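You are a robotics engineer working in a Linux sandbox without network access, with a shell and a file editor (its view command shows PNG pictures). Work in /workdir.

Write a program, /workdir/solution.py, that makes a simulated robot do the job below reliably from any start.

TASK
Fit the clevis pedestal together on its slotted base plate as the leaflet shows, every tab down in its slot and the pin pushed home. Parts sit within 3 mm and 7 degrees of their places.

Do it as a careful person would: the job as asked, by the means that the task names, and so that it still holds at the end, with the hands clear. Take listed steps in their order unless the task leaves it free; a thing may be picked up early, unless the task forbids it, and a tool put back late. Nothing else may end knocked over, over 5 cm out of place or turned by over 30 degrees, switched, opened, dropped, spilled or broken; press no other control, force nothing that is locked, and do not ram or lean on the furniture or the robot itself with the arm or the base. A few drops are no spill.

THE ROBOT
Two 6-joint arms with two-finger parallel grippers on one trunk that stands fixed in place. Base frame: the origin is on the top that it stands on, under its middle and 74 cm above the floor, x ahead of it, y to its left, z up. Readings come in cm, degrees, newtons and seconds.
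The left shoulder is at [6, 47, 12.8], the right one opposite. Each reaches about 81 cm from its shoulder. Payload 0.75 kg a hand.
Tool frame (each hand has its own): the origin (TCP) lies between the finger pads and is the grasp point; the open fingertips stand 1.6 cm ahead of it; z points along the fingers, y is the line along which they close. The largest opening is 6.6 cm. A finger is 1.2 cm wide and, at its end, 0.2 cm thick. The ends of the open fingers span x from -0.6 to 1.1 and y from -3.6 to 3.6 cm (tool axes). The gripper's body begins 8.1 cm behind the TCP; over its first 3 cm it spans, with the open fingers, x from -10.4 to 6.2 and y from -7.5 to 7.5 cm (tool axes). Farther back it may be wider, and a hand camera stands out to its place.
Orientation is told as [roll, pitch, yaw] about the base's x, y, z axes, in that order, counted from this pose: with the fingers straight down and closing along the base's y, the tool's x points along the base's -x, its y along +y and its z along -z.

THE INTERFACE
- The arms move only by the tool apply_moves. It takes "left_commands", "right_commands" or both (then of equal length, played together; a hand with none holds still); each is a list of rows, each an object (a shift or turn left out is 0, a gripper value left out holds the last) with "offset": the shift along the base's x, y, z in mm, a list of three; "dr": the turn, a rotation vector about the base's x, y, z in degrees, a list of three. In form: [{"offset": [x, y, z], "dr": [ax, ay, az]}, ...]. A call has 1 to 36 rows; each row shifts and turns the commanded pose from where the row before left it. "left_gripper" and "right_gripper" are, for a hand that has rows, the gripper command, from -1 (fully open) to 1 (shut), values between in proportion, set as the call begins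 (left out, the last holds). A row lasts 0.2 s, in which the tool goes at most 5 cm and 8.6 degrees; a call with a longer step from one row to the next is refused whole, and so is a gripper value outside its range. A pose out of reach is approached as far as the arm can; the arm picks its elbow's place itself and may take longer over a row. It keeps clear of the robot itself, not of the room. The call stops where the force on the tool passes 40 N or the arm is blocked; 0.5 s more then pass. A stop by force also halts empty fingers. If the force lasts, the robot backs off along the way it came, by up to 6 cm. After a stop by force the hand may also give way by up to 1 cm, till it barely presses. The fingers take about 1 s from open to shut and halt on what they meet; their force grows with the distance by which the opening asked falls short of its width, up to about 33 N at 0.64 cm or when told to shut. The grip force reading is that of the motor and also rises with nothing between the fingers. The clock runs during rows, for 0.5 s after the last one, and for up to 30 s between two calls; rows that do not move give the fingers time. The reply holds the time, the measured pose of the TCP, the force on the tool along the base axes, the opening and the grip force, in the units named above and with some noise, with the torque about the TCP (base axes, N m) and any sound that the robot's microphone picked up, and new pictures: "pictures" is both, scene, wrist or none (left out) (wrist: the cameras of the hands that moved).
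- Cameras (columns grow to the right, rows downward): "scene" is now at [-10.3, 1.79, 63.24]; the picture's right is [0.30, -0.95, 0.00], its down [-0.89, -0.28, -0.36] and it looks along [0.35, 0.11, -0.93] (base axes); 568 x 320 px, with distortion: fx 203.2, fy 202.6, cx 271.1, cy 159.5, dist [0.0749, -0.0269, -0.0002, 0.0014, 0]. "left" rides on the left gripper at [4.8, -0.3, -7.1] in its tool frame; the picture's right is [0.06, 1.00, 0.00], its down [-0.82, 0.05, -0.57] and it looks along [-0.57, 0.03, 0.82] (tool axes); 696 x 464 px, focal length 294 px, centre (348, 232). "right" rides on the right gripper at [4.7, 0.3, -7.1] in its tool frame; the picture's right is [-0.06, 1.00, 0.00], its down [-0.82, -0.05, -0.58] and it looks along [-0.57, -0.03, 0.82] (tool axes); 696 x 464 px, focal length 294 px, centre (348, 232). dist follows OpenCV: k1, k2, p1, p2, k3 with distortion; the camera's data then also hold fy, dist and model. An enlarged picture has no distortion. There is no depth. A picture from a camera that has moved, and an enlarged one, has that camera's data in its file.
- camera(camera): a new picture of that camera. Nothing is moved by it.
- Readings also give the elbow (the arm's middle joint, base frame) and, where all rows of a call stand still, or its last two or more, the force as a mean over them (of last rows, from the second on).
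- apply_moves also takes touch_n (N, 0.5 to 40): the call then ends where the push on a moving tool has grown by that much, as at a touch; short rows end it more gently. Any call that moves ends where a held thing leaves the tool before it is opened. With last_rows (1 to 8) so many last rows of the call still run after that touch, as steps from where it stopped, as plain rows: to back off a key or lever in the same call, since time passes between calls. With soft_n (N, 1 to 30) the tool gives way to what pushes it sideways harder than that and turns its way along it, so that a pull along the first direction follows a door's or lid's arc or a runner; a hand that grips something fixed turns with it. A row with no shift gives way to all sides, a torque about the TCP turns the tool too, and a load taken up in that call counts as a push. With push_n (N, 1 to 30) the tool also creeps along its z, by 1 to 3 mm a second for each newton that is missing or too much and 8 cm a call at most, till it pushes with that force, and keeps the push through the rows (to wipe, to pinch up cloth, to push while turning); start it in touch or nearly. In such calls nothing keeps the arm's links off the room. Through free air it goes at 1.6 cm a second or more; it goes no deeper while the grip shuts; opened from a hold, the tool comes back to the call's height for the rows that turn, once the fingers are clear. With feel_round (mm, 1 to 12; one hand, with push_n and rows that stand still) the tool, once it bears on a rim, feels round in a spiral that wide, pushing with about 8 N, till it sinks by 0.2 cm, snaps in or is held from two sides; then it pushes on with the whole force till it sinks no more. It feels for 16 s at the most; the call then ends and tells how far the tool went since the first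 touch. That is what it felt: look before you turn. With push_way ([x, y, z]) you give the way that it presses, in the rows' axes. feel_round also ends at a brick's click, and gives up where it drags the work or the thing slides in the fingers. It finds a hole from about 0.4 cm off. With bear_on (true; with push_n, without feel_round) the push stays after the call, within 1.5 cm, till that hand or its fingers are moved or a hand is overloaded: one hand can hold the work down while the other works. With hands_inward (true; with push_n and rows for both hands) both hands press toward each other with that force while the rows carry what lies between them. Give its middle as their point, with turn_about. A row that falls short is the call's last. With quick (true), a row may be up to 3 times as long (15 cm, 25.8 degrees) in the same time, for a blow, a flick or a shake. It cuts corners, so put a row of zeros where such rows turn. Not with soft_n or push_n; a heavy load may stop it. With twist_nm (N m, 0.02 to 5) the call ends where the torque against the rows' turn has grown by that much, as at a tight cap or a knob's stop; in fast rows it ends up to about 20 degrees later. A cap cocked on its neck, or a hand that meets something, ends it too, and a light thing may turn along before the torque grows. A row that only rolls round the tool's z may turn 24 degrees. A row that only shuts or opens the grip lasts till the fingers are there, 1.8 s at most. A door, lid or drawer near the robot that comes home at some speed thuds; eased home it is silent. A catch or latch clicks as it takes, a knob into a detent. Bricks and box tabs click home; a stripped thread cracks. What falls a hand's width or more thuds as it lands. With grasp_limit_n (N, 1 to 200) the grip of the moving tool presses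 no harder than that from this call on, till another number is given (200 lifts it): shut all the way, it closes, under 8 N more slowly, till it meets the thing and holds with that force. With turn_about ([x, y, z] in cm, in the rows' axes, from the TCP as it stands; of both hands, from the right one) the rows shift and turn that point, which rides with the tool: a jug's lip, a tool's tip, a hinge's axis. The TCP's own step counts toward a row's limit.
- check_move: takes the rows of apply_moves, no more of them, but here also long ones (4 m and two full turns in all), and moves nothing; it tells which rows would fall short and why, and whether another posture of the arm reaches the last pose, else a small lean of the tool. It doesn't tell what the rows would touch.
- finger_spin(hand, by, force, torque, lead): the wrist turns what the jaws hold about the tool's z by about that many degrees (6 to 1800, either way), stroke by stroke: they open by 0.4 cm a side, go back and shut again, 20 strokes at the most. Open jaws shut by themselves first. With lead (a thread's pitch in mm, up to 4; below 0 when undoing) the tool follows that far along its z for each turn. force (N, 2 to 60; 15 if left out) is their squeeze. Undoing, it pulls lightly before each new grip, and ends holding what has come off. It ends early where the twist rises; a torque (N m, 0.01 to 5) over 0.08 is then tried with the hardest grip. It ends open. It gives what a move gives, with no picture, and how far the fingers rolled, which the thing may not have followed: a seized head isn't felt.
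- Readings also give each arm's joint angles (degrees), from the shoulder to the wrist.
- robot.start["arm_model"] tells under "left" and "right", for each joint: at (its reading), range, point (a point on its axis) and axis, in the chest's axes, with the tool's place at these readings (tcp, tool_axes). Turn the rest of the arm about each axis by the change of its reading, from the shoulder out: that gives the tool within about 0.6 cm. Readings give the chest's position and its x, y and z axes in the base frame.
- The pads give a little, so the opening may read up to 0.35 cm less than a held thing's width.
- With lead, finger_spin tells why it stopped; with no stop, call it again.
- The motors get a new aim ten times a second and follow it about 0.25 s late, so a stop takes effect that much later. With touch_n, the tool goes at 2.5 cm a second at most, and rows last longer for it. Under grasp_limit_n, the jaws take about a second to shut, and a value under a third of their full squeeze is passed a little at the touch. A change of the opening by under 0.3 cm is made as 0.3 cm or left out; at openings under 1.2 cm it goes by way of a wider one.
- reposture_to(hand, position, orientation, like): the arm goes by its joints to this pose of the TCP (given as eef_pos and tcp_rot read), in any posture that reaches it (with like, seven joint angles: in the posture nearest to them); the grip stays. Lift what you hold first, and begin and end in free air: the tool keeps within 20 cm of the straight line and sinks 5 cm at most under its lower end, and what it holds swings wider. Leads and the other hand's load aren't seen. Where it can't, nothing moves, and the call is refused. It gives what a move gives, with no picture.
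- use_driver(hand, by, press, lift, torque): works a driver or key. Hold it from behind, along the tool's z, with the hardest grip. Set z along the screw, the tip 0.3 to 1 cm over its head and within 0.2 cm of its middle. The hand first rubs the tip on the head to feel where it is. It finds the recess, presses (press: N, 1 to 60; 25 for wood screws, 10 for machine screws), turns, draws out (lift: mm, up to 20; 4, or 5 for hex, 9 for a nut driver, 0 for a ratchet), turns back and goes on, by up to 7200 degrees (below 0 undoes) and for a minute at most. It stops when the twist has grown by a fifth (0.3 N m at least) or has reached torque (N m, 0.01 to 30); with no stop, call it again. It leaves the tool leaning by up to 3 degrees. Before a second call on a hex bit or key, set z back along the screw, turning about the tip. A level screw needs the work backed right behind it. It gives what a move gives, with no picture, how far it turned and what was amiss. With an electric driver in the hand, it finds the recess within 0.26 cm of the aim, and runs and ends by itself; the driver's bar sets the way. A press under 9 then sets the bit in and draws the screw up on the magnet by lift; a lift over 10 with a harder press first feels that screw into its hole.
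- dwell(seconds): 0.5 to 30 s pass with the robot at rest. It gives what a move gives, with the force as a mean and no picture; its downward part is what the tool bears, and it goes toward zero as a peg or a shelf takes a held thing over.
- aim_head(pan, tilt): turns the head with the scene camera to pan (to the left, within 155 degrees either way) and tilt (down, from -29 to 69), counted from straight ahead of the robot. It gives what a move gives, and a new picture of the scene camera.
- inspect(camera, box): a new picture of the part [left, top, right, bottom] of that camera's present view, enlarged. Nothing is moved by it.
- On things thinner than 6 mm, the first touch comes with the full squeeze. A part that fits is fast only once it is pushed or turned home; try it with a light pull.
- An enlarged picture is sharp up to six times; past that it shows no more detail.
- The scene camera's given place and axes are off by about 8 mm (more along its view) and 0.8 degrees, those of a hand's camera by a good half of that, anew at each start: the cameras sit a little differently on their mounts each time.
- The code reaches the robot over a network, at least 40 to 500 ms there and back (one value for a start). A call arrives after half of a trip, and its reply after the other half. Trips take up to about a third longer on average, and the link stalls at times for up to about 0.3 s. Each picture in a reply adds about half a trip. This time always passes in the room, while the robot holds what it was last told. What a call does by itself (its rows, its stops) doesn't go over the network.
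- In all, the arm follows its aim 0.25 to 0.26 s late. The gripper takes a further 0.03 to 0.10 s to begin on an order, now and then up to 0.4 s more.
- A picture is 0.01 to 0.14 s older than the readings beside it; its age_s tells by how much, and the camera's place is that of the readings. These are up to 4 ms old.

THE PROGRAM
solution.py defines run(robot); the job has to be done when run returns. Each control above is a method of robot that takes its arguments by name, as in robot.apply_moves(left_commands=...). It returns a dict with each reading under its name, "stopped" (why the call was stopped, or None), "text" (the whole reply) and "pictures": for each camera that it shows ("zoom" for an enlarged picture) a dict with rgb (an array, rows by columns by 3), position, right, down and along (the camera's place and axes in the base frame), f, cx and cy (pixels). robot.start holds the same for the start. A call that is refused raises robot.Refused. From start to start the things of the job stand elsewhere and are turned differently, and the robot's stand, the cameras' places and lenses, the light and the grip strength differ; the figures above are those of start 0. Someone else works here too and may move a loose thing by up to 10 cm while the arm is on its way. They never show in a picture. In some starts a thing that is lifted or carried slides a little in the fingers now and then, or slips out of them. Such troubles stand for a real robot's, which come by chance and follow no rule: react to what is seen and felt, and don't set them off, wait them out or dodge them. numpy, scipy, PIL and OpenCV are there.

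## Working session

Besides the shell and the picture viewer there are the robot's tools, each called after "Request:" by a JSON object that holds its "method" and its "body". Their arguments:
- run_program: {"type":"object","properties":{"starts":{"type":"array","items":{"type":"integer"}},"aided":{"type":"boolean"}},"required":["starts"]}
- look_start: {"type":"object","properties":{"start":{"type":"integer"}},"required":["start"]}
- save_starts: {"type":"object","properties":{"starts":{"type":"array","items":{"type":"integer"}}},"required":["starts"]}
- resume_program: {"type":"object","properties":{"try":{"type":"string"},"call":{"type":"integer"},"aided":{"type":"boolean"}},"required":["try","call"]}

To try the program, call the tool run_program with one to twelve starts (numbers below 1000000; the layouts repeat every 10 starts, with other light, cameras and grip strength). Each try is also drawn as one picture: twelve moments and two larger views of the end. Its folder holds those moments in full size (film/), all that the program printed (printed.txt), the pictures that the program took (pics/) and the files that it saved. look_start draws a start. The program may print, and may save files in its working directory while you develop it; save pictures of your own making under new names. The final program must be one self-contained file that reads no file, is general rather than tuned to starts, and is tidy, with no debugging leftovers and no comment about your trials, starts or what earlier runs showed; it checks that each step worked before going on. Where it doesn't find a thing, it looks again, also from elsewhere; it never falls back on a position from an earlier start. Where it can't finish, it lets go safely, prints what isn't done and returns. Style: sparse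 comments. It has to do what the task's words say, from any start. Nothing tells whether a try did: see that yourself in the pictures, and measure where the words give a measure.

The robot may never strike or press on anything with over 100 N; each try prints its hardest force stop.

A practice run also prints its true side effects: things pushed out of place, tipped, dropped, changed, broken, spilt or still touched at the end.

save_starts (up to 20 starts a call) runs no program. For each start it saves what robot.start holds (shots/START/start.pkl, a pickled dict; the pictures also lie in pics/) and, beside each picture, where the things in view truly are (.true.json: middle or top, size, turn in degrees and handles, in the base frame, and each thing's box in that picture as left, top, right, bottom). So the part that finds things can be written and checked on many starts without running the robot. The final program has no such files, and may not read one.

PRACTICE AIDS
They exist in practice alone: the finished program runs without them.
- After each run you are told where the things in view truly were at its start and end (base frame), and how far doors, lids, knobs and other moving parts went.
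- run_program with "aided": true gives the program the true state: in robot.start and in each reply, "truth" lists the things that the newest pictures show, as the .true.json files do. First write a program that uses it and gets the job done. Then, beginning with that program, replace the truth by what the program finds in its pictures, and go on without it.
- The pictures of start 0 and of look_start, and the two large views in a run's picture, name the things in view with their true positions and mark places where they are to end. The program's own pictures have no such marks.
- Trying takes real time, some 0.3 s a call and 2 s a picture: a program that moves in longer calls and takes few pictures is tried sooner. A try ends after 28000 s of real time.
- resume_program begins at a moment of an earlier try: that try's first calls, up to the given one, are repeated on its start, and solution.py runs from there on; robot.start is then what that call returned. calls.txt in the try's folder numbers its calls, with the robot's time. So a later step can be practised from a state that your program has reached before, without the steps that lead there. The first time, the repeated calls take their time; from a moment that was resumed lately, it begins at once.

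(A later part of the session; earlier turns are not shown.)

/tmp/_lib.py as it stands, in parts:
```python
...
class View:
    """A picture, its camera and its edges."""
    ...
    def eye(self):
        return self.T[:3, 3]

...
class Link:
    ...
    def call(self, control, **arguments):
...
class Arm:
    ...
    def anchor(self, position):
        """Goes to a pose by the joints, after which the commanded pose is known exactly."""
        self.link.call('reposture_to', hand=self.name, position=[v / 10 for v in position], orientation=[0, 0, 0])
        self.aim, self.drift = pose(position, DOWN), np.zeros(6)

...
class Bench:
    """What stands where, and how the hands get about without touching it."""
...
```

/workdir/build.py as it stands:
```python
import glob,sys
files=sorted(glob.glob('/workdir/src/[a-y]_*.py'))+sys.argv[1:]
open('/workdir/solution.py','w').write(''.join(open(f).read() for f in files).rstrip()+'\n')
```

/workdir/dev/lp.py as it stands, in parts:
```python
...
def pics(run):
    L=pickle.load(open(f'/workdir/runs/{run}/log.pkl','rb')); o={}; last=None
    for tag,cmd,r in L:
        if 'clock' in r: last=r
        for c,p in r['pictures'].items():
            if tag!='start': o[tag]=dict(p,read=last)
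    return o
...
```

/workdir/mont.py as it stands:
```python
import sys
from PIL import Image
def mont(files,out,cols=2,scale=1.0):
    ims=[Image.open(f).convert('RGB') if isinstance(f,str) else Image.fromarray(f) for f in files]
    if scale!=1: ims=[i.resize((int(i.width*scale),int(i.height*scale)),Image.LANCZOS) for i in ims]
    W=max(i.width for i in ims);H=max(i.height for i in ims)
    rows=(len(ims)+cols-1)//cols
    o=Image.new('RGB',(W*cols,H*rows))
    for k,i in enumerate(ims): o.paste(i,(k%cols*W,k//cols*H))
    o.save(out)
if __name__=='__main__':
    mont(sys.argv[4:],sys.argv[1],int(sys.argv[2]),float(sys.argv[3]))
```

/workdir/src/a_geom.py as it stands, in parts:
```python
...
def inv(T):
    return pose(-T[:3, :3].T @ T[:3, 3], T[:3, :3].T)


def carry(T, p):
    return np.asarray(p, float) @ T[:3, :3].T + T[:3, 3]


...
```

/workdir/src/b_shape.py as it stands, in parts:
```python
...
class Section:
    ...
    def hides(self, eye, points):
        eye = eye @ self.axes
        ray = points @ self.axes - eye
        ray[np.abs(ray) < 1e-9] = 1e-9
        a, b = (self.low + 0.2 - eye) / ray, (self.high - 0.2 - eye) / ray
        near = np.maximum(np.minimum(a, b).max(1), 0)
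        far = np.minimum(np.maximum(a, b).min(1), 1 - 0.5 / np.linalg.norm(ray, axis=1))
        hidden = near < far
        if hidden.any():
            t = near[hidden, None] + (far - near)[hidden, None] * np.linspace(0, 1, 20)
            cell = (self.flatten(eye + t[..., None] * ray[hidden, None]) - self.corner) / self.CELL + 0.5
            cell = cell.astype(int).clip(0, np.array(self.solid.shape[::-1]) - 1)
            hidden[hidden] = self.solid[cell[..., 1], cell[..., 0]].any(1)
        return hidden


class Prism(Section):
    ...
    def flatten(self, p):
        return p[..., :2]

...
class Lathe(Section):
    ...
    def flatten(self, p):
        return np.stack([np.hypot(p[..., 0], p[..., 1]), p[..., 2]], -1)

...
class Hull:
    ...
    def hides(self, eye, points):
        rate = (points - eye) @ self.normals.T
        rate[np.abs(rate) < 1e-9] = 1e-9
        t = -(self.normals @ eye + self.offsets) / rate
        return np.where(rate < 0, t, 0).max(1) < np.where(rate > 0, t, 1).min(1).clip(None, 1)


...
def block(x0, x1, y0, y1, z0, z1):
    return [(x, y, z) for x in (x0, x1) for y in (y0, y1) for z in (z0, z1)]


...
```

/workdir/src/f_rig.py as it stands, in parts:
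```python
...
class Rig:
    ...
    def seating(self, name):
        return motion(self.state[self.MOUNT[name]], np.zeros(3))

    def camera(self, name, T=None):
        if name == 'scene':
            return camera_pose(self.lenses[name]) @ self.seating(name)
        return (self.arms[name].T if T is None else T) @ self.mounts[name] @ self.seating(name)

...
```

```bash
cd /workdir && cat src/f_rig.py src/g_bench.py
```

```text
# ---------------------------------------------------------------- the hands and the cameras

FINGER = (block(-2, 7.4, 0, 2.8, 16, 15.9) + block(-22.7, 19.3, 5.5, 27.5, -42, -42.1),
          block(-27, 28, 6, 28, -49, -60) + block(-22.7, 19.3, 6, 28, -42, -81))
FINGER_EDGES = ([(15.14, 19.8, -22), (7.37, 3.6, 16)], [(7.37, 0, 16), (-1.97, 0, 16), (-21.96, 5.43, -40)],
                [(5.74, 4.95, -25), (8.34, 7.28, -41)])
FINGERS = {side: Shape(*(Hull(np.array(piece) * [1, side, 1]) for piece in FINGER)) for side in PAIR}
PALM = Shape(Hull(block(-34, 40, -76, 76, -80, -108)), Hull(block(25, 62, -12, 12, -66, -90)),
             Hull(block(-38, 38, -40, 40, -106, -240)), Hull(block(-114, -30, -24, 24, -104, -152)))


def hand(T, width):
    return [Body(FINGERS[side], T @ pose(Y * side * width / 2)) for side in PAIR] + [Body(PALM, T)]


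class Rig:
    """Keeps track of the base plate, of the joints' offsets and of how the cameras sit on their mounts."""
    PLATE = slice(0, 3)
    MOUNT = {'scene': slice(3, 9), 'left': slice(9, 15), 'right': slice(15, 21)}
    OFFSETS = {'left': slice(21, 27), 'right': slice(27, 33)}

    def __init__(self, link, arms):
        self.link, self.arms = link, {arm.name: arm for arm in arms}
        mount, offsets = np.r_[2.5, 3, 6, [0.35 * DEG] * 3], np.array([0.8, 0.8, 0.8, 2.5, 2.5, 2.5]) * DEG
        sigma = np.r_[0, 0, 0, 5, 5, 10, [0.6 * DEG] * 3, mount, mount, offsets, offsets]
        self.state, self.cov = np.zeros(len(sigma)), np.diag(sigma ** 2)
        self.lenses = dict(link.robot.start['pictures'])
        self.mounts = {arm.name: inv(arm.told()) @ camera_pose(self.lenses[arm.name]) for arm in arms}
        for arm in arms:
            arm.offsets = self.state[self.OFFSETS[arm.name]]

    @property
    def base(self):
        return level(*self.state[:2], PLATE, self.state[2])

    def loosen(self, mm, degrees):
        self.cov[self.PLATE, self.PLATE] += np.diag([mm, mm, degrees * DEG]) ** 2

    def seating(self, name):
        return motion(self.state[self.MOUNT[name]], np.zeros(3))

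    def camera(self, name, T=None):
        if name == 'scene':
            return camera_pose(self.lenses[name]) @ self.seating(name)
        return (self.arms[name].T if T is None else T) @ self.mounts[name] @ self.seating(name)

    def hands(self):
        return [body for arm in self.arms.values() for body in hand(arm.T, arm.width)]

    def view(self, name, around=None, span=None):
        """A new picture, enlarged so that it is span wide at the given point."""
        if around is None:
            picture = self.link.call('camera', camera=name)['pictures'][name]
        else:
            lens, p = self.lenses[name], carry(inv(self.camera(name)), around)
            size, depth = np.array(lens['rgb'].shape[1::-1]), max(p[2], 20)
            half = size / 2 * np.clip(span * lens['f'] / depth / size[0], 0.14, 1)
            middle = (p[:2] / depth * lens['f'] + [lens['cx'], lens['cy']]).clip(half, size - half)
            corners = np.r_[middle - half, middle + half].round().astype(int).tolist()
            picture = self.link.call('inspect', camera=name, box=corners)['pictures']['zoom']
        view = View(picture, name)
        if name == 'scene':
            view.T = view.told @ self.seating(name)
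        else:
            view.q = self.arms[name].joints(view.told @ inv(self.mounts[name]))
            view.T = self.camera(name, self.tool(view))
        return view

    def tool(self, view):
        arm = self.arms[view.name]
        return arm.chain.forward(view.q + arm.offsets)

    def sight_fingers(self, arm):
        """Finds the camera's place on the hand from where the open fingers show."""
        view = self.view(arm.name)
        view.T = self.mounts[arm.name]
        edges = Shape(*(Wire((np.array(line) + Y * arm.width / 2) * [1, side, 1])
                        for line in FINGER_EDGES for side in PAIR))
        found = fit([view], [Body(edges, np.eye(4))], [], spread((2.5, 3, 6), 0.35, view.T), view.eye)
        if found.share > 0.7:
            mount, back = self.MOUNT[arm.name], np.kron(np.eye(2), view.T[:3, :3].T)
            self.state[mount] = gap(inv(view.T) @ inv(found.move) @ view.T, np.eye(4))
            self.cov[mount, mount] = back @ found.cov @ back.T + np.diag([0.4, 0.4, 1.0, *[0.15 * DEG] * 3]) ** 2
        return found.share > 0.7

    def rates(self, view, pivot):
        """How the base plate seems to move in this view with each of the unknowns."""
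        def twists(T):
            R = T[:3, :3]
            return np.block([[R, np.cross(R.T, pivot - T[:3, 3]).T], [0 * R, R]])

        H = np.zeros((6, len(self.state)))
        H[:, self.PLATE] = twists(pose(self.base[:3, 3]))[:, [0, 1, 5]]
        H[:, self.MOUNT[view.name]] = -twists(view.T)
        if view.name != 'scene':
            arm = self.arms[view.name]
            H[:, self.OFFSETS[view.name]] = -arm.chain.twists(view.q + arm.offsets, pivot)
        return H

    def register(self, view, built, others):
        """Lays what is built on the view, learns from that and puts the view's camera right."""
        base = self.base
        pivot, H = base[:3, 3], self.rates(view, base[:3, 3])
        prior = H @ self.cov @ H.T + np.diag([0.4] * 3 + [0.1 * DEG] * 3) ** 2
        found = fit([view], [Body(body.shape, base @ body.T) for body in built], others,
                    np.linalg.cholesky(prior), pivot, crowd=2000, rounds=6)
        if found.share < 0.35 or found.amount < 60:
            return None
        gain = self.cov @ H.T @ np.linalg.inv(prior)
        self.state += gain @ gap(found.move @ base, base)
        self.cov -= gain @ (prior - found.cov) @ gain.T
        if view.name != 'scene':
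            offsets = self.OFFSETS[view.name]
            self.cov[offsets, offsets] += np.eye(6) * (0.03 * DEG) ** 2
        view.T = self.base @ inv(found.move @ base) @ view.T
        return found


# ---------------------------------------------------------------- moving about the bench


def facing(p, yaw, lean=0.0):
    """A tool pose whose camera looks along the yaw, with the fingers leaning that way; in degrees."""
    return pose(p, rot(Z * yaw * DEG) @ rot(-Y * lean * DEG) @ DOWN)


def pillar(x, y, r, top):
    return Hull([(a, b, z) for a, b in circle(x, y, r, 12) for z in (0, top)])


class Bench:
    """What stands where, and how the hands get about without touching it."""

    def __init__(self, robot):
        self.link = Link(robot)
        self.arms = [Arm(self.link, name) for name in ('left', 'right')]
        self.rig = Rig(self.link, self.arms)
        self.built = [Body(BASE, np.eye(4))]
        self.loose, self.stands = [], []
        mast = Hull(block(-22, 22, -22, 22, 100, 101) + block(-122, -78, -22, 22, 600, 601))
        feet = [pillar(*arm.chain.shoulder[:2], r, top) for arm in self.arms for r, top in ((100, 20), (58, 170))]
        self.trunk = Body(Shape(pillar(0, 0, 50, 52), Hull(block(-36, 36, -36, 36, 52, 105)), mast, *feet), np.eye(4))

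    def other(self, arm):
        return self.arms[arm is self.arms[0]]

    def assembly(self):
        return [Body(body.shape, self.rig.base @ body.T) for body in self.built]

    def things(self):
        return self.assembly() + self.loose + self.stands

    def obstacles(self, *but):
        return np.vstack([body.cloud for body in self.things() + [self.trunk] if body not in but])

    @staticmethod
    def bulk(arm, T, width=None):
        """The hand and its load as hulls."""
        load = [Body(arm.load.shape.envelope, T @ arm.hold)] if arm.load else []
        return hand(T, max(arm.width, arm.opening) if width is None else width) + load

    @staticmethod
    def room(hulls, points):
        """The hulls' distance from the points, from the table and from the leaflet behind the trunk."""
        corners = np.vstack([carry(body.T, solid.hull.points) for body in hulls for solid in body.shape.solids])
        low, high = corners.min(0), corners.max(0)
        near = points[((points > low - 40) & (points < high + 40)).all(1)]
        return min(clearance(hulls, near), low[2], low[0] + 85, 40)

    @staticmethod
    def apart(hulls, others):
        return clearance(hulls, np.vstack([body.cloud for body in others]))

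    @staticmethod
    def between(arm, start, goal):
        q = arm.chain.posture(start)
        q = arm.chain.inverse(start, arm.joints()) if q is None else q
        return [start] + [arm.chain.forward(q + arm.offsets) for q in arm.line(q - arm.offsets, goal, 25, 25)]

    def route(self, arm, start, goal, margin=14):
        """The lowest way up, across and down that is clear of the things on the table."""
        points = self.obstacles(arm.load, self.other(arm).load)
        for height in min(start[2, 3], goal[2, 3]) + np.arange(0, 220, 12):
            a, b = (shifted(T, Z * max(0, height - T[2, 3])) for T in (start, goal))
            if all(self.room(self.bulk(arm, T), points) > margin for T in self.between(arm, a, b)):
                return [a] * (a[2, 3] > start[2, 3]).item() + [b] * (b[2, 3] > goal[2, 3]).item() + [goal]
        raise Trouble(f'no clear way for the {arm.name} hand')

    def crosses(self, arm, way):
        other = self.other(arm)
        standing = self.bulk(other, other.T)
        now = self.apart(self.bulk(arm, arm.T), standing)
        return any(self.apart(self.bulk(arm, T), standing) < min(12, now - 1)
                   for a, b in zip([arm.T] + way, way) for T in self.between(arm, a, b))

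    def travel(self, arm, goal, finish=2.0):
        way = self.route(arm, arm.T, goal)
        if self.crosses(arm, way):
            other = self.other(arm)
            other.move(*self.route(other, other.T, self.rest(other)), finish=6)
        arm.move(*way, speed=28 if arm.load else 42, finish=finish)

    @staticmethod
    def rest(arm):
        return facing((300, 300 * arm.side, 190), -40 * arm.side)

    def lookout(self, arm, body, poses, width):
        """A pose from which this hand sees the body well and is clear of the other hand at all those poses."""
        points, target = self.obstacles(self.other(arm).load), body.cloud.mean(0)
        busy = thinned(np.vstack([piece.cloud for T in poses for piece in hand(T, width)] + [body.cloud]), 8)
        cover = self.assembly() + hand(poses[0], width) + [self.trunk] + [p for p in self.loose if p.at[2] < 60]
        mount, now = inv(arm.T) @ self.rig.camera(arm.name), arm.T
        toward = np.arctan2(*(target - arm.chain.shoulder)[1::-1]) / DEG
        best = (0, None)
        for yaw, lean in product(toward + np.arange(-60, 61, 20), (20, 32, 44)):
            for distance in range(170, 330, 25):
                T = facing((0, 0, 0), yaw, lean)
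                T = shifted(T, target - carry(T @ mount, np.array([0, -0.2, 1]) * distance))
                hulls = hand(T, WIDEST)
                if clearance(hulls, busy) > 25 and self.room(hulls, points) > 20 and arm.reaches(T):
                    eye = (T @ mount)[:3, 3]
                    seen = thinned(body.cloud, 5)
                    seen = seen[~np.any([thing.hides(eye, seen) for thing in cover], axis=0)]
                    area = len(thinned(seen @ (T @ mount)[:3, :2], 6))
                    score = area ** 0.5 / (distance + 250 + 0.1 * norm(gap(T, now)[:3]))
                    best = max(best, (score, T), key=lambda option: option[0])
                    break
        if best[1] is None:
            raise Trouble(f'the {arm.name} hand has no place to watch from')
        return best[1]
```

```bash
cd /workdir && cat dev/x_ins.py dev/lib.py dev/lp.py
```

```text
import pickle,time
np.set_printoptions(suppress=True,precision=2,linewidth=200)
TIP=np.array([2.7,0,16])
def facing(p, yaw, lean=0.0):
    return pose(p, rot(Z*yaw*DEG) @ rot(-Y*lean*DEG) @ DOWN)
def overlay(view,bodies,others=(),s=1.5):
    im=cv2.resize((255*(view.rgb/255.)**.75).astype(np.uint8),None,fx=s,fy=s,interpolation=cv2.INTER_CUBIC)
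    for k,b in enumerate(bodies):
        t=Trace(view,[b],[o for o in list(bodies)+list(others) if o is not b],limit=5000)
        for p in view.project(t.points): cv2.circle(im,tuple((((p+.5)*s-.5)*16).round().astype(int)),12,[(255,0,0),(255,255,0)][min(k,1)],-1,cv2.LINE_AA,4)
    return im[::-1,::-1,::-1] if view.name!='scene' else im[...,::-1]
def run(robot):
    bench=Bench(robot); link=bench.link; log=open('log.txt','w'); P=lambda *a:print('%.0f'%link.readings['clock'],*a,file=log,flush=True)
    L,R=arms=bench.arms
    rig=bench.rig; N=[0]
    for a in arms: a.anchor([280,330*a.side,200]); rig.sight_fingers(a)
    get=lambda n:[t for t in robot.start['truth'] if t['name'].startswith(n)]
    t=get('slotted')[0]; rig.state[:3]=[t['centre'][0]*10,t['centre'][1]*10,t['yaw']*DEG]; rig.loosen(.5,1)
    built=[Body(BASE,np.eye(4))]; b=rig.base[:3,3]
    for a in arms:
        for p,yw,ln in(([0,50,130],-90,0),([0,0,70],-20,0),([30,70,70],-120,30)):
            a.move(facing(b+np.array(p)*[1,a.side,1],yw*a.side,ln),finish=4); rig.register(rig.view(a.name),built,rig.hands())
        a.move(facing([250,200*a.side,130],-90*a.side))
    for name,shape,seat,oy in(('long',LONG,level(0,18,0),-130),('cross',CROSS,level(0,0,0,-np.pi/2),-110)):
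        t=get(name)[0]; home=level(t['centre'][0]*10,t['centre'][1]*10,11.5)
        grip=pose([0,0,30],DOWN)@pose(-TIP); R.opening=26
        S=rig.base@seat@grip; t0=time.time(); T=bench.lookout(L,Body(shape,shifted(rig.base@seat,Z*8)),[shifted(S,Z*z) for z in(8,0,40)]+bench.between(R,shifted(home@grip,Z*80),shifted(S,Z*85)),6); P('lookout',time.time()-t0,T[:3,3],T[:3,2]); bench.travel(L,T)
        R.move(shifted(home@grip,Z*90),shifted(home@grip,Z*35)); R.move(home@grip,speed=8); R.settle(home@grip,1.0); R.grip(0); P('width',R.width,R.reading('grasp_force'))
        G=inv(R.T)@home; R.move(shifted(R.T,Z*25),speed=5); R.move(shifted(R.T,Z*55))
        def look(tag):
            nonlocal G
            rig.loosen(.7,.4)
            vs=[rig.view('right'),rig.view('left',carry(rig.base,[0,0,15]),230)]; H=rig.hands(); part=Body(shape,rig.tool(vs[0])@G)
            fs=[rig.register(v,built,H+[part]) for v in vs]
            T=rig.tool(vs[0]); part.T=T@G; H=rig.hands(); B=[Body(BASE,rig.base)]
            f=fit(vs,[part],H+B,spread((2,1,2),(1.5,2,1),T),carry(T,TIP)); part.T=f.move@part.T; G=inv(T)@part.T
            e=gap(inv(rig.base@seat)@part.T,np.eye(4)); g=gap(grip@G,np.eye(4))
            P(tag,'sh',np.array([x.share if x else 0 for x in fs]+f.shares),'part',e[:3],e[3:]/DEG,'G',g[:3],g[3:]/DEG,'base',rig.state[:3]/[1,1,DEG])
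            if N[0]%8==0: cv2.imwrite(f'o{N[0]:03d}.jpg',np.hstack([overlay(v,[part]+B,H)[:690] for v in vs]))
            N[0]+=1
        def err():
            e=gap(inv(rig.base@seat)@R.T@G,np.eye(4)); return np.r_[e[:3],e[3:]/DEG]
        at=lambda y,z,tilt=0:rig.base@seat@motion(np.r_[0,y,z,-tilt*DEG,0,0],np.array([0,0,-TAB]))@inv(G)
        R.move(at(0,85),at(0,10),speed=25); look('first')
        for rep,(mode,y0,tilt) in enumerate([('peck',0,0)]*5+[('drag',-1.3,0)]*3+[('drag',-1.3,4)]*4+[('feel',-1.3,0)]*2):
          try:
            R.move(at(y0,9,tilt),speed=3); R.settle(at(y0,9,tilt),.7,G[:3,3],2); look(f'{mode}{tilt} hover')
            R.move(at(y0,3.5,tilt),speed=1.5,learn=False); foot=carry(G,[0,0,-TAB]); T=R.T; n=(rig.base@seat)[:3,1]; e0=err()
            R.bear([(T,-Z*2),(T,-Z*4)],foot); P('   landed',e0,err(),R.reading('wrist_force'))
            if mode=='drag':
                for F in(1,2,3,4,5,6):
                    if err()[2]<3.5: break
                    R.bear([(T,-Z*4+n*(F-d)) for d in(.66,.33,0)],foot); P('   drag',F,err(),R.reading('wrist_force'))
            if mode=='feel' and err()[2]>3.5:
                r=link.call('apply_moves',right_commands=[{'offset':[0,0,0]}]*2,push_n=6,feel_round=4); P('   feel',err(),r['stopped'],r['text'].split('head pan')[1]); R.aim=R.told()
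            look('   end')
          except Trouble as e: P(e)
          R.move(shifted(R.T,Z*(9-err()[2])),speed=2,learn=False)
        R.move(at(0,85),shifted(home@inv(G),[140,60 if name=='cross' else 70,80]),speed=25); R.move(shifted(R.T,-Z*86),speed=8); R.grip(26); R.move(shifted(R.T,Z*90))
import glob
_src=''.join(open(f).read() for f in sorted(glob.glob('/workdir/src/[a-y]_*.py')))
open('/tmp/_lib.py','w').write(_src)
exec(compile(_src,'/tmp/_lib.py','exec'))
import sys,pickle,time,json
sys.path.insert(0,'/workdir')
from mont import mont
np.set_printoptions(suppress=True,precision=2,linewidth=200)
def draw(view,bodies,others=(),s=2,crop=None,gamma=0.75):
    im=cv2.resize((255*(view.rgb/255.)**gamma).astype(np.uint8),None,fx=s,fy=s,interpolation=cv2.INTER_CUBIC); allp=[]
    for k,b in enumerate(bodies):
        t=Trace(view,[b],[o for o in list(bodies)+list(others) if o is not b],limit=5000)
        for p in view.project(t.points):
            q=(p+.5)*s-.5; allp.append(q); cv2.circle(im,tuple((q*16).round().astype(int)),14,[(255,0,0),(255,255,0),(0,255,255),(255,0,255)][k%4],-1,cv2.LINE_AA,4)
    if crop and allp:
        a=np.maximum(np.min(allp,0)-crop,0).astype(int);b=(np.max(allp,0)+crop).astype(int); im=im[a[1]:b[1],a[0]:b[0]]
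    return np.ascontiguousarray(im)
import pickle,sys
sys.path.insert(0,'/workdir')
from mont import mont
def pics(run):
    L=pickle.load(open(f'/workdir/runs/{run}/log.pkl','rb')); o={}; last=None
    for tag,cmd,r in L:
        if 'clock' in r: last=r
        for c,p in r['pictures'].items():
            if tag!='start': o[tag]=dict(p,read=last)
    return o
if __name__=='__main__':
    o=pics(sys.argv[1]); ks=[k for k in o if any(s in k for s in sys.argv[4:])]; print(ks)
    mont([o[k]['rgb'] for k in ks],'/workdir/pics/m.png',int(sys.argv[2]),float(sys.argv[3]))
```

View /workdir/start0/pics/000_scene.png

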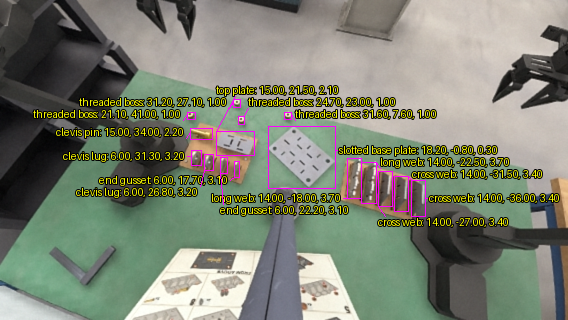

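```bash
cd /workdir && ls pics runs runs/007_start4 runs/007_start4/pics && cat mont.py && python dev/lp.py 007_start4 2 1.0 s_ && cat runs/013_start6/log.txt | tail -20
```

```text
pics:
all.png
leaf.png
leaf2.png
m.png
m2.png

runs:
002_start1
003_start1
004_start1
005_start8
006_start8
007_start4
007_start6
008_start1
008_start4
008_start6
008_start8
009_start4
009_start6
010_start4
011_start6
012_start4
012_start6
013_start4
013_start6

runs/007_start4:
calls.txt
film
film.png
log.pkl
pics
printed.txt
solution.py

runs/007_start4/pics:
000_left.json
000_left.png
000_right.json
000_right.png
000_scene.json
000_scene.png
002_scene.json
002_scene.png
003_zoom.json
003_zoom.png
004_zoom.json
004_zoom.png
005_zoom.json
005_zoom.png
006_zoom.json
006_zoom.png
008_right.json
008_right.png
010_right.json
010_right.png
013_right.json
013_right.png
015_right.json
015_right.png
017_right.json
017_right.png
019_right.json
019_right.png
021_right.json
021_right.png
024_right.json
024_right.png
026_right.json
026_right.png
028_right.json
028_right.png
031_right.json
031_right.png
033_right.json
033_right.png
036_right.json
036_right.png
038_right.json
038_right.png
040_right.json
040_right.png
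043_right.json
043_right.png
045_right.json
045_right.png
047_right.json
047_right.png
051_left.json
051_left.png
053_left.json
053_left.png
055_left.json
055_left.png
058_left.json
058_left.png
060_left.json
060_left.png
062_left.json
062_left.png
064_left.json
064_left.png
066_left.json
066_left.png
069_left.json
069_left.png
071_left.json
071_left.png
073_left.json
073_left.png
076_left.json
076_left.png
078_left.json
078_left.png
080_left.json
080_left.png
083_left.json
083_left.png
085_left.json
085_left.png
087_left.json
087_left.png
088_zoom.json
088_zoom.png
090_left.json
090_left.png
091_zoom.json
091_zoom.png
094_left.json
094_left.png
095_zoom.json
095_zoom.png
097_left.json
097_left.png
098_zoom.json
098_zoom.png
099_zoom.json
099_zoom.png
101_left.json
101_left.png
102_zoom.json
102_zoom.png
105_zoom.json
105_zoom.png
107_zoom.json
107_zoom.png
111_zoom.json
111_zoom.png
113_zoom.json
113_zoom.png
115_zoom.json
115_zoom.png
118_zoom.json
118_zoom.png
import sys
from PIL import Image
def mont(files,out,cols=2,scale=1.0):
    ims=[Image.open(f).convert('RGB') if isinstance(f,str) else Image.fromarray(f) for f in files]
    if scale!=1: ims=[i.resize((int(i.width*scale),int(i.height*scale)),Image.LANCZOS) for i in ims]
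    W=max(i.width for i in ims);H=max(i.height for i in ims)
    rows=(len(ims)+cols-1)//cols
    o=Image.new('RGB',(W*cols,H*rows))
    for k,i in enumerate(ims): o.paste(i,(k%cols*W,k//cols*H))
    o.save(out)
if __name__=='__main__':
    mont(sys.argv[4:],sys.argv[1],int(sys.argv[2]),float(sys.argv[3]))
['s_all', 's_base', 's_r', 's_l', 'lugs_4', 'lugs_5', 'lugs_6', 'boss_0', 'boss_1']
182    landed [ 0.68 -1.3   5.35 -3.97 -0.17  0.04] [-0.44 -0.91  5.33 -3.97  0.03  0.05] [ 0.7 -0.1  1.3]
184    drag 1 [-0.76 -0.13  5.43 -3.78  0.14 -0.06] [ 0.4  0.2 -1.1]
185    drag 2 [ 0.49  1.    4.86 -3.77 -0.16  0.13] [2.9 0.6 1.3]
186    drag 3 [ 0.5   1.1   4.86 -3.77 -0.16  0.13] [ 3.5 -0.3  0.9]
187    drag 4 [ 0.41  1.21  4.86 -3.77 -0.16  0.13] [ 3.9 -0.3  0.2]
188    drag 5 [ 0.44  1.54  4.86 -3.77 -0.17  0.43] [6.5 1.3 2.2]
189    drag 6 [ 0.44  1.72  4.96 -3.67 -0.17  0.43] [ 6.9 -0.7  4.3]
189    end sh [0.   0.86 0.78] part [0.53 0.84 4.94] [-4.67 -0.24  0.09] G [10.08  3.93  0.26] [-0.57 -1.93 -2.48] base [159.3  -21.97  95.81]
196 feel0 hover sh [0.   0.88 0.78] part [ 0.65 -0.97  9.84] [ 0.94 -0.41  0.29] G [10.13  4.11  0.4 ] [ 0.28 -2.15 -2.09] base [159.19 -21.98  95.82]
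199    landed [ 0.04 -1.22  5.35  0.04 -0.05 -0.01] [ 0.14 -1.31  5.24 -0.06 -0.06 -0.01] [0.  1.9 1.4]
207    feel [ 0.47  0.03 -0.39  0.22  0.45 -0.22] stopped in row 2 (right hand): it sank and bears again, or is held from two sides; the commanded pose is now the measured one , tilt: [4.4, 59.6]
stopped in row 2 (right hand): it sank and bears again, or is held from two sides; the commanded pose is now the measured one
207    end sh [0.   0.88 0.79] part [0.38 0.08 0.05] [ 0.43 -0.01 -0.1 ] G [10.31  4.45  0.62] [ 0.56 -2.62 -1.96] base [159.14 -21.9   95.82]
214 feel0 hover sh [0.   0.87 0.79] part [ 1.   -2.04 13.27] [-0.15 -0.26  0.05] G [10.39  4.45  0.62] [ 0.58 -2.58 -1.97] base [159.11 -21.95  95.83]
218    landed [ 0.09 -1.8   5.4  -0.06 -0.19 -0.08] [-0.33 -2.17  5.39 -0.06 -0.09 -0.08] [-1.   2.   3.1]
229    feel [ 1.46  0.05 -0.38 -0.84 -0.91 -0.65] stopped in row 2 (right hand): it sank and bears again, or is held from two sides; the commanded pose is now the measured one , tilt: [4.4, 59.6]
stopped in row 2 (right hand): it sank and bears again, or is held from two sides; the commanded pose is now the measured one
229    end sh [0.   0.88 0.79] part [ 0.4  -0.05  0.06] [-0.78 -0.02 -0.31] G [9.7  4.67 0.66] [ 0.71 -1.72 -1.64] base [159.1  -21.94  95.82]
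247 lookout 1.1965298652648926 [174.2  110.03  99.99] [-0.1  -0.69 -0.72]
266 width 5.0 32.6
```

```bash
cd /workdir && python - <<'E'
import sys; sys.path.insert(0,'dev')
from lp import *
o=pics('007_start4')
mont([o[k]['rgb'] for k in ['s_all','s_base','s_r','s_l']],'pics/m.png',2,1.0)
for k in ['s_all','s_base','s_r','s_l']: print(k,o[k]['rgb'].shape,o[k]['f'],o[k]['cx'],o[k]['cy'],o[k]['position'],o[k]['along'])
E
head -12 runs/007_start4/calls.txt | cut -c1-200
```

```text
s_all (319, 568, 3) 395.0 285.5 178.5 [-1.003e+01 -1.000e-02  6.324e+01] [ 3.624e-01 -4.000e-04 -9.320e-01]
s_base (319, 568, 3) 1224.9 277.8 222.7 [-1.003e+01 -1.000e-02  6.324e+01] [ 3.624e-01 -4.000e-04 -9.320e-01]
s_r (319, 568, 3) 1159.6 -177.5 166.2 [-1.003e+01 -1.000e-02  6.324e+01] [ 3.624e-01 -4.000e-04 -9.320e-01]
s_l (319, 568, 3) 1158.3 719.7 108.6 [-1.003e+01 -1.000e-02  6.324e+01] [ 3.624e-01 -4.000e-04 -9.320e-01]
1 1.2 s apply_moves
2 2.4 s aim_head
3 2.5 s inspect
4 2.5 s inspect
5 2.7 s inspect
6 2.8 s inspect
7 5.8 s apply_moves
8 5.8 s camera
9 6.9 s apply_moves
10 6.9 s camera
11 7.8 s apply_moves
12 7.8 s camera
```

View /workdir/pics/m.png

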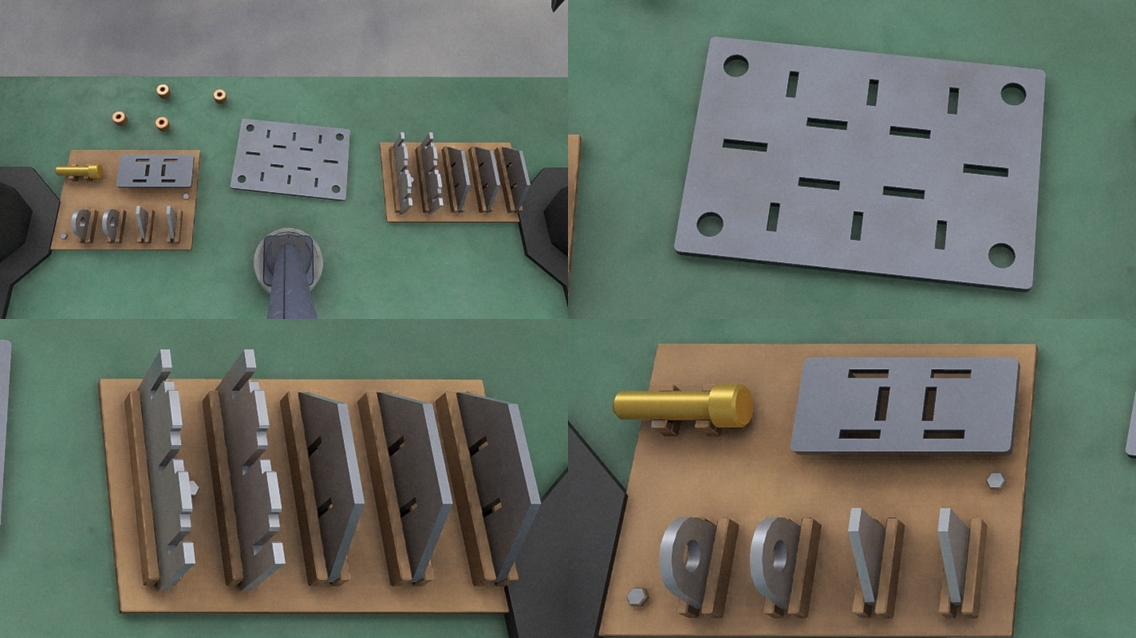

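View /workdir/pics/leaf2.png

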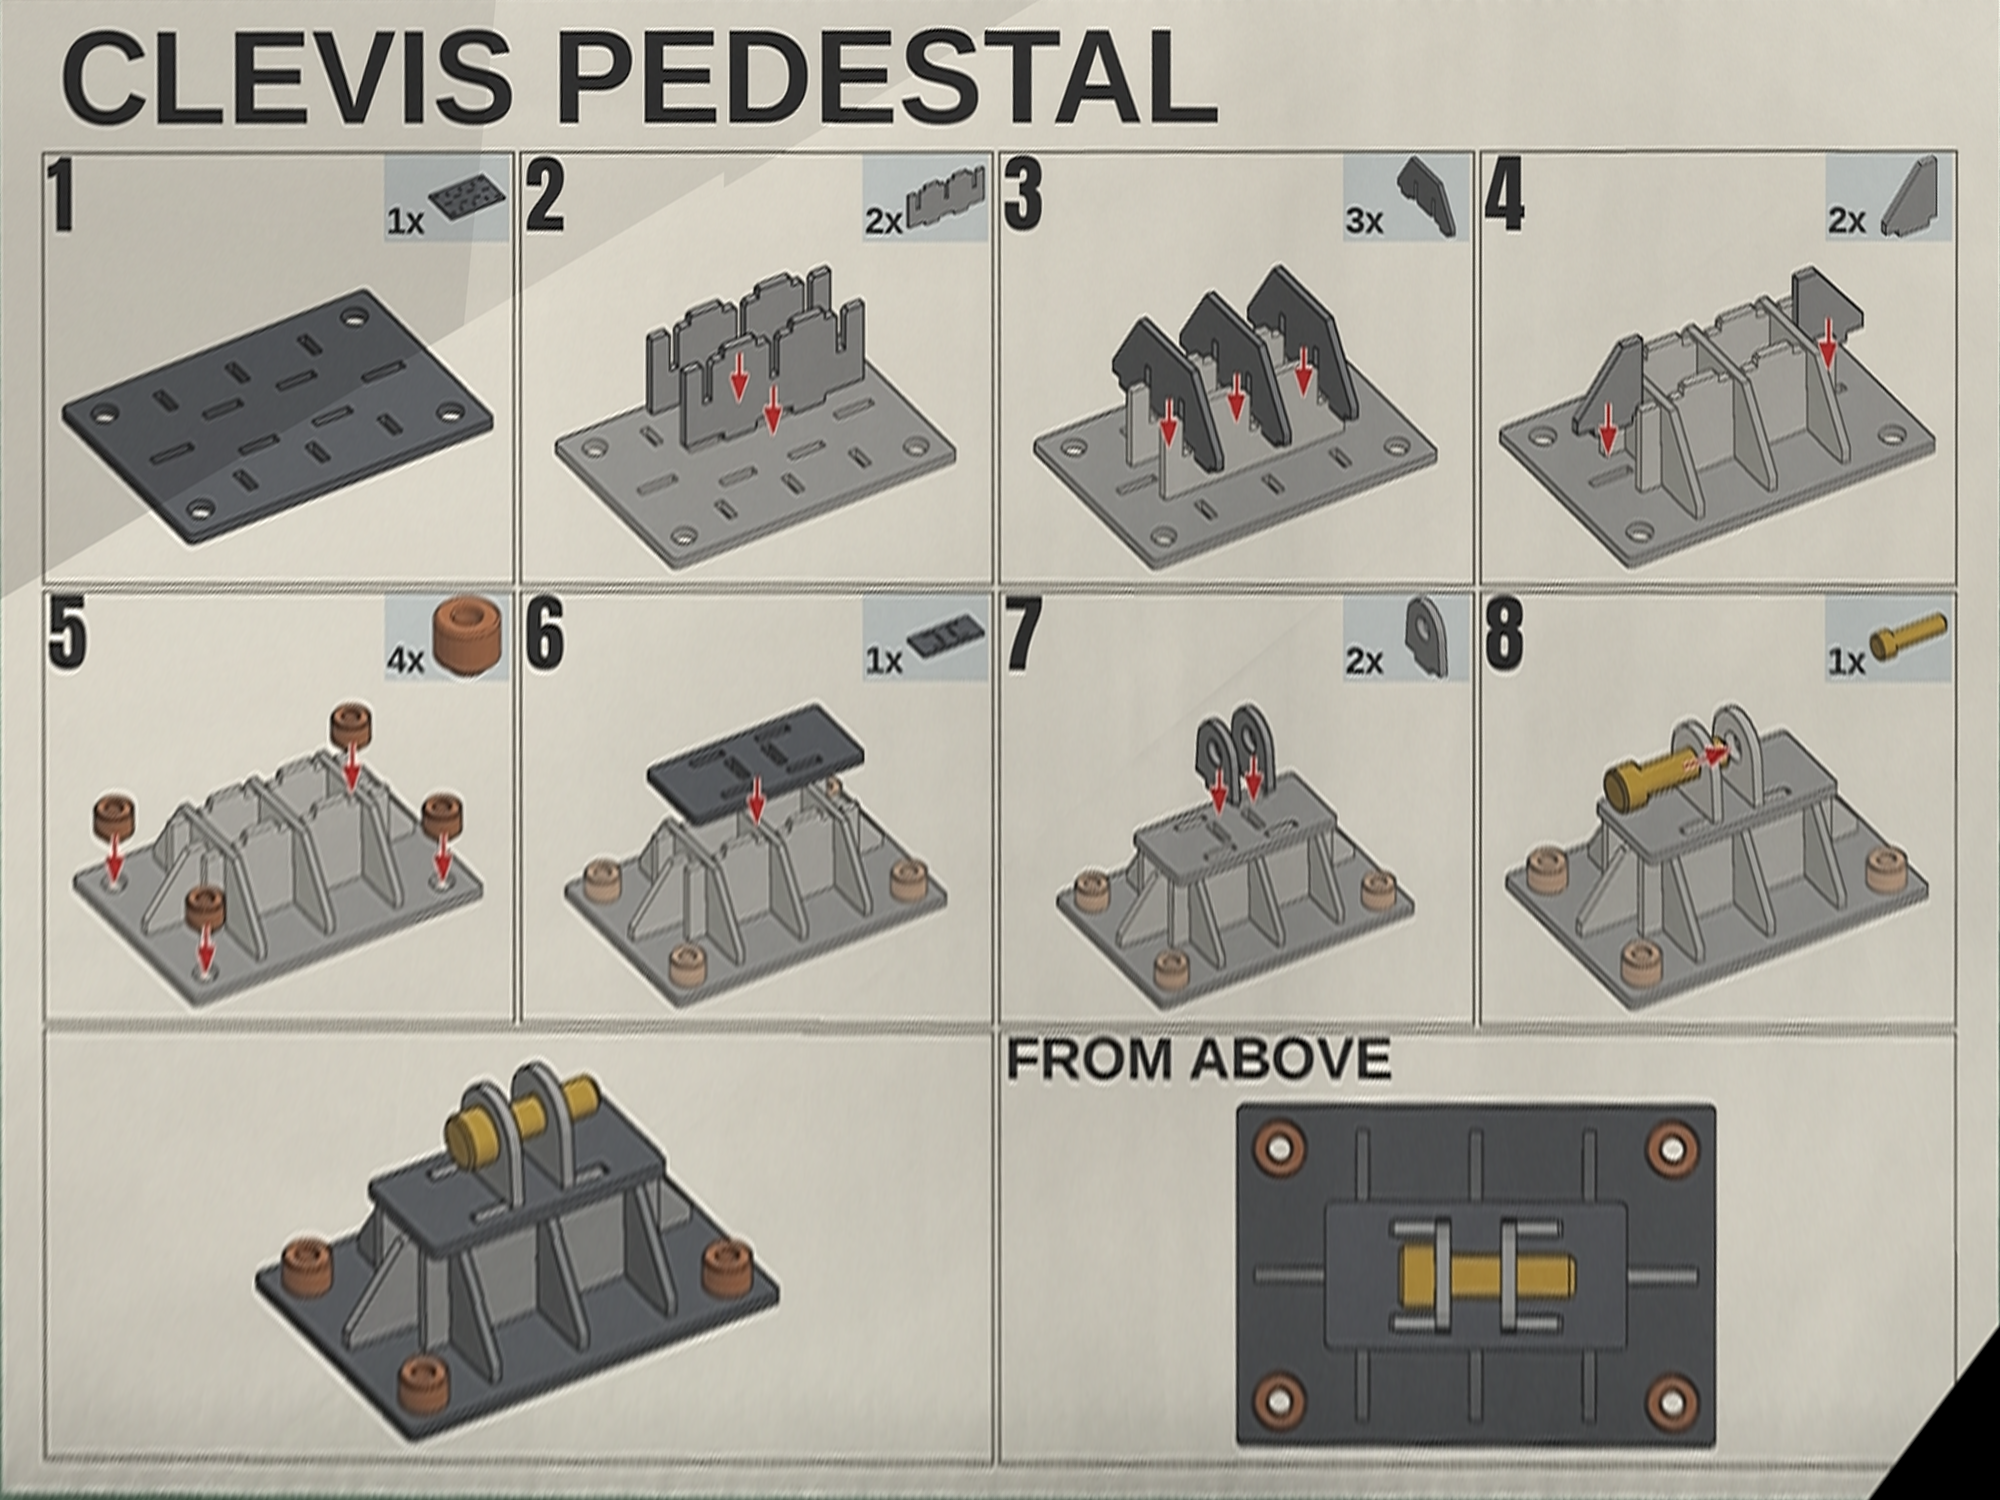

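```bash
cd /workdir && rm -f dev/calviews.pkl dev/cal.pkl && python - <<'E'
import re
def sub(f,a,b):
    s=open(f).read(); assert s.count(a)==1,(f,a,s.count(a)); open(f,'w').write(s.replace(a,b))
sub('src/b_shape.py',"""        return np.where(rate < 0, t, 0).max(1) < np.where(rate > 0, t, 1).min(1).clip(None, 1)
""","""        enters = np.where(rate < 0, t, 0).max(1)
        return (enters > 0) & (enters < np.where(rate > 0, t, 1).min(1).clip(None, 1))
""")
sub('src/b_shape.py',"        eye = eye @ self.axes\n","        eye = np.broadcast_to(eye @ self.axes, points.shape)\n")
sub('src/b_shape.py',"self.flatten(eye + t[..., None] * ray[hidden, None]) - self.corner) / self.CELL + 0.5\n            cell = cell.astype(int)","self.flatten(eye[hidden, None] + t[..., None] * ray[hidden, None]) - self.corner) / self.CELL\n            cell = (cell + 0.5).astype(int)")
sub('src/f_rig.py','''    def view(self, name, around=None, span=None):
        """A new picture, enlarged so that it is span wide at the given point."""
        if around is None:
            picture = self.link.call('camera', camera=name)['pictures'][name]
        else:
            lens, p = self.lenses[name], carry(inv(self.camera(name)), around)
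            size, depth = np.array(lens['rgb'].shape[1::-1]), max(p[2], 20)
            half = size / 2 * np.clip(span * lens['f'] / depth / size[0], 0.14, 1)
            middle = (p[:2] / depth * lens['f'] + [lens['cx'], lens['cy']]).clip(half, size - half)
            corners = np.r_[middle - half, middle + half].round().astype(int).tolist()
            picture = self.link.call('inspect', camera=name, box=corners)['pictures']['zoom']
''','''    def zoom(self, name, middle, width):
        """An enlarged picture; its middle and width are given in focal lengths."""
        lens = self.lenses[name]
        size = np.array(lens['rgb'].shape[1::-1])
        half = size / 2 * np.clip(width * lens['f'] / size[0], 0.14, 1)
        k1, k2 = lens.get('dist', (0, 0))[:2]
        r2 = min(middle @ middle, 1.5)
        middle = (middle * (1 + k1 * r2 + k2 * r2 ** 2) * lens['f'] + [lens['cx'], lens['cy']]).clip(half, size - half)
        corners = np.r_[middle - half, middle + half].round().astype(int).tolist()
        return self.link.call('inspect', camera=name, box=corners)['pictures']['zoom']

    def panorama(self, f=1000.0):
        """The table before the robot in one view, put together from enlarged pictures."""
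        self.lenses['scene'] = self.link.call('aim_head', pan=0, tilt=69)['pictures']['scene']
        p = carry(inv(self.camera('scene')), block(-40, 440, -460, 500, 0, 0))
        low, high = (p[:, :2] / p[:, 2:]).min(0), (p[:, :2] / p[:, 2:]).max(0)
        size, centre = tuple(((high - low) * f).astype(int)), -low * f
        total = 0
        for part in product((1 / 8, 3 / 8, 5 / 8, 7 / 8), (1 / 6, 3 / 6, 5 / 6)):
            tile = self.zoom('scene', low + (high - low) * part, 0.33 * (high - low)[0])
            rows, cols = (np.bartlett(n + 2)[1:-1] ** 3 for n in tile['rgb'].shape[:2])
            layers = np.dstack([tile['rgb'], np.ones(tile['rgb'].shape[:2])]) * np.outer(rows, cols)[..., None]
            scale = f / tile['f']
            shift = centre - 0.5 - scale * (np.array([tile['cx'], tile['cy']]) - 0.5)
            total += cv2.warpAffine(layers.astype(np.float32), np.c_[scale * np.eye(2), shift], size)
        rgb = (total[..., :3] / np.maximum(total[..., 3:], 1e-30)).round().astype(np.uint8)
        view = View(dict(tile, rgb=rgb, f=f, cx=centre[0], cy=centre[1]), 'scene')
        view.T = view.told @ self.seating('scene')
        return view

    def view(self, name, around=None, span=None):
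        """A new picture, enlarged so that it is span wide at the given point."""
        if around is None:
            picture = self.link.call('camera', camera=name)['pictures'][name]
        else:
            p = carry(inv(self.camera(name)), around)
            picture = self.zoom(name, p[:2] / max(p[2], 20), span / max(p[2], 20))
''')
E
cat > dev/sub.py <<'E'
def sub(f,a,b):
    f='/workdir/src/'+f if not f.startswith('/') else f
    s=open(f).read(); assert s.count(a)==1,(f,a,s.count(a)); open(f,'w').write(s.replace(a,b))
def cut(f,a,z,b):
    "replace from marker a up to (not including) marker z (None: end) by b"
    f='/workdir/src/'+f if not f.startswith('/') else f
    s=open(f).read(); assert s.count(a)==1,(f,a,s.count(a)); i=s.index(a); j=len(s) if z is None else s.index(z,i+1); open(f,'w').write(s[:i]+b+s[j:])
E
cat > dev/x_pan.py <<'E'
import pickle
def run(robot):
    bench=Bench(robot)
    for a in bench.arms: a.anchor([300,320*a.side,200])
    v=bench.rig.panorama()
    pickle.dump(dict(rgb=v.rgb,f=v.f,cx=v.centre[0]+.5,cy=v.centre[1]+.5,T=v.T,start=robot.start,read=bench.link.readings),open('pan.pkl','wb'))
E
python build.py dev/x_pan.py; python -c "
import pickle;s=pickle.load(open('/workdir/shots/0/start.pkl','rb'));print({k:list(v) for k,v in s['pictures'].items()})"
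```

```text
{'scene': ['position', 'right', 'down', 'along', 'f', 'cx', 'cy', 'fy', 'dist', 'model', 'age_s', 'rgb'], 'right': ['position', 'right', 'down', 'along', 'f', 'cx', 'cy', 'age_s', 'rgb'], 'left': ['position', 'right', 'down', 'along', 'f', 'cx', 'cy', 'age_s', 'rgb']}
```

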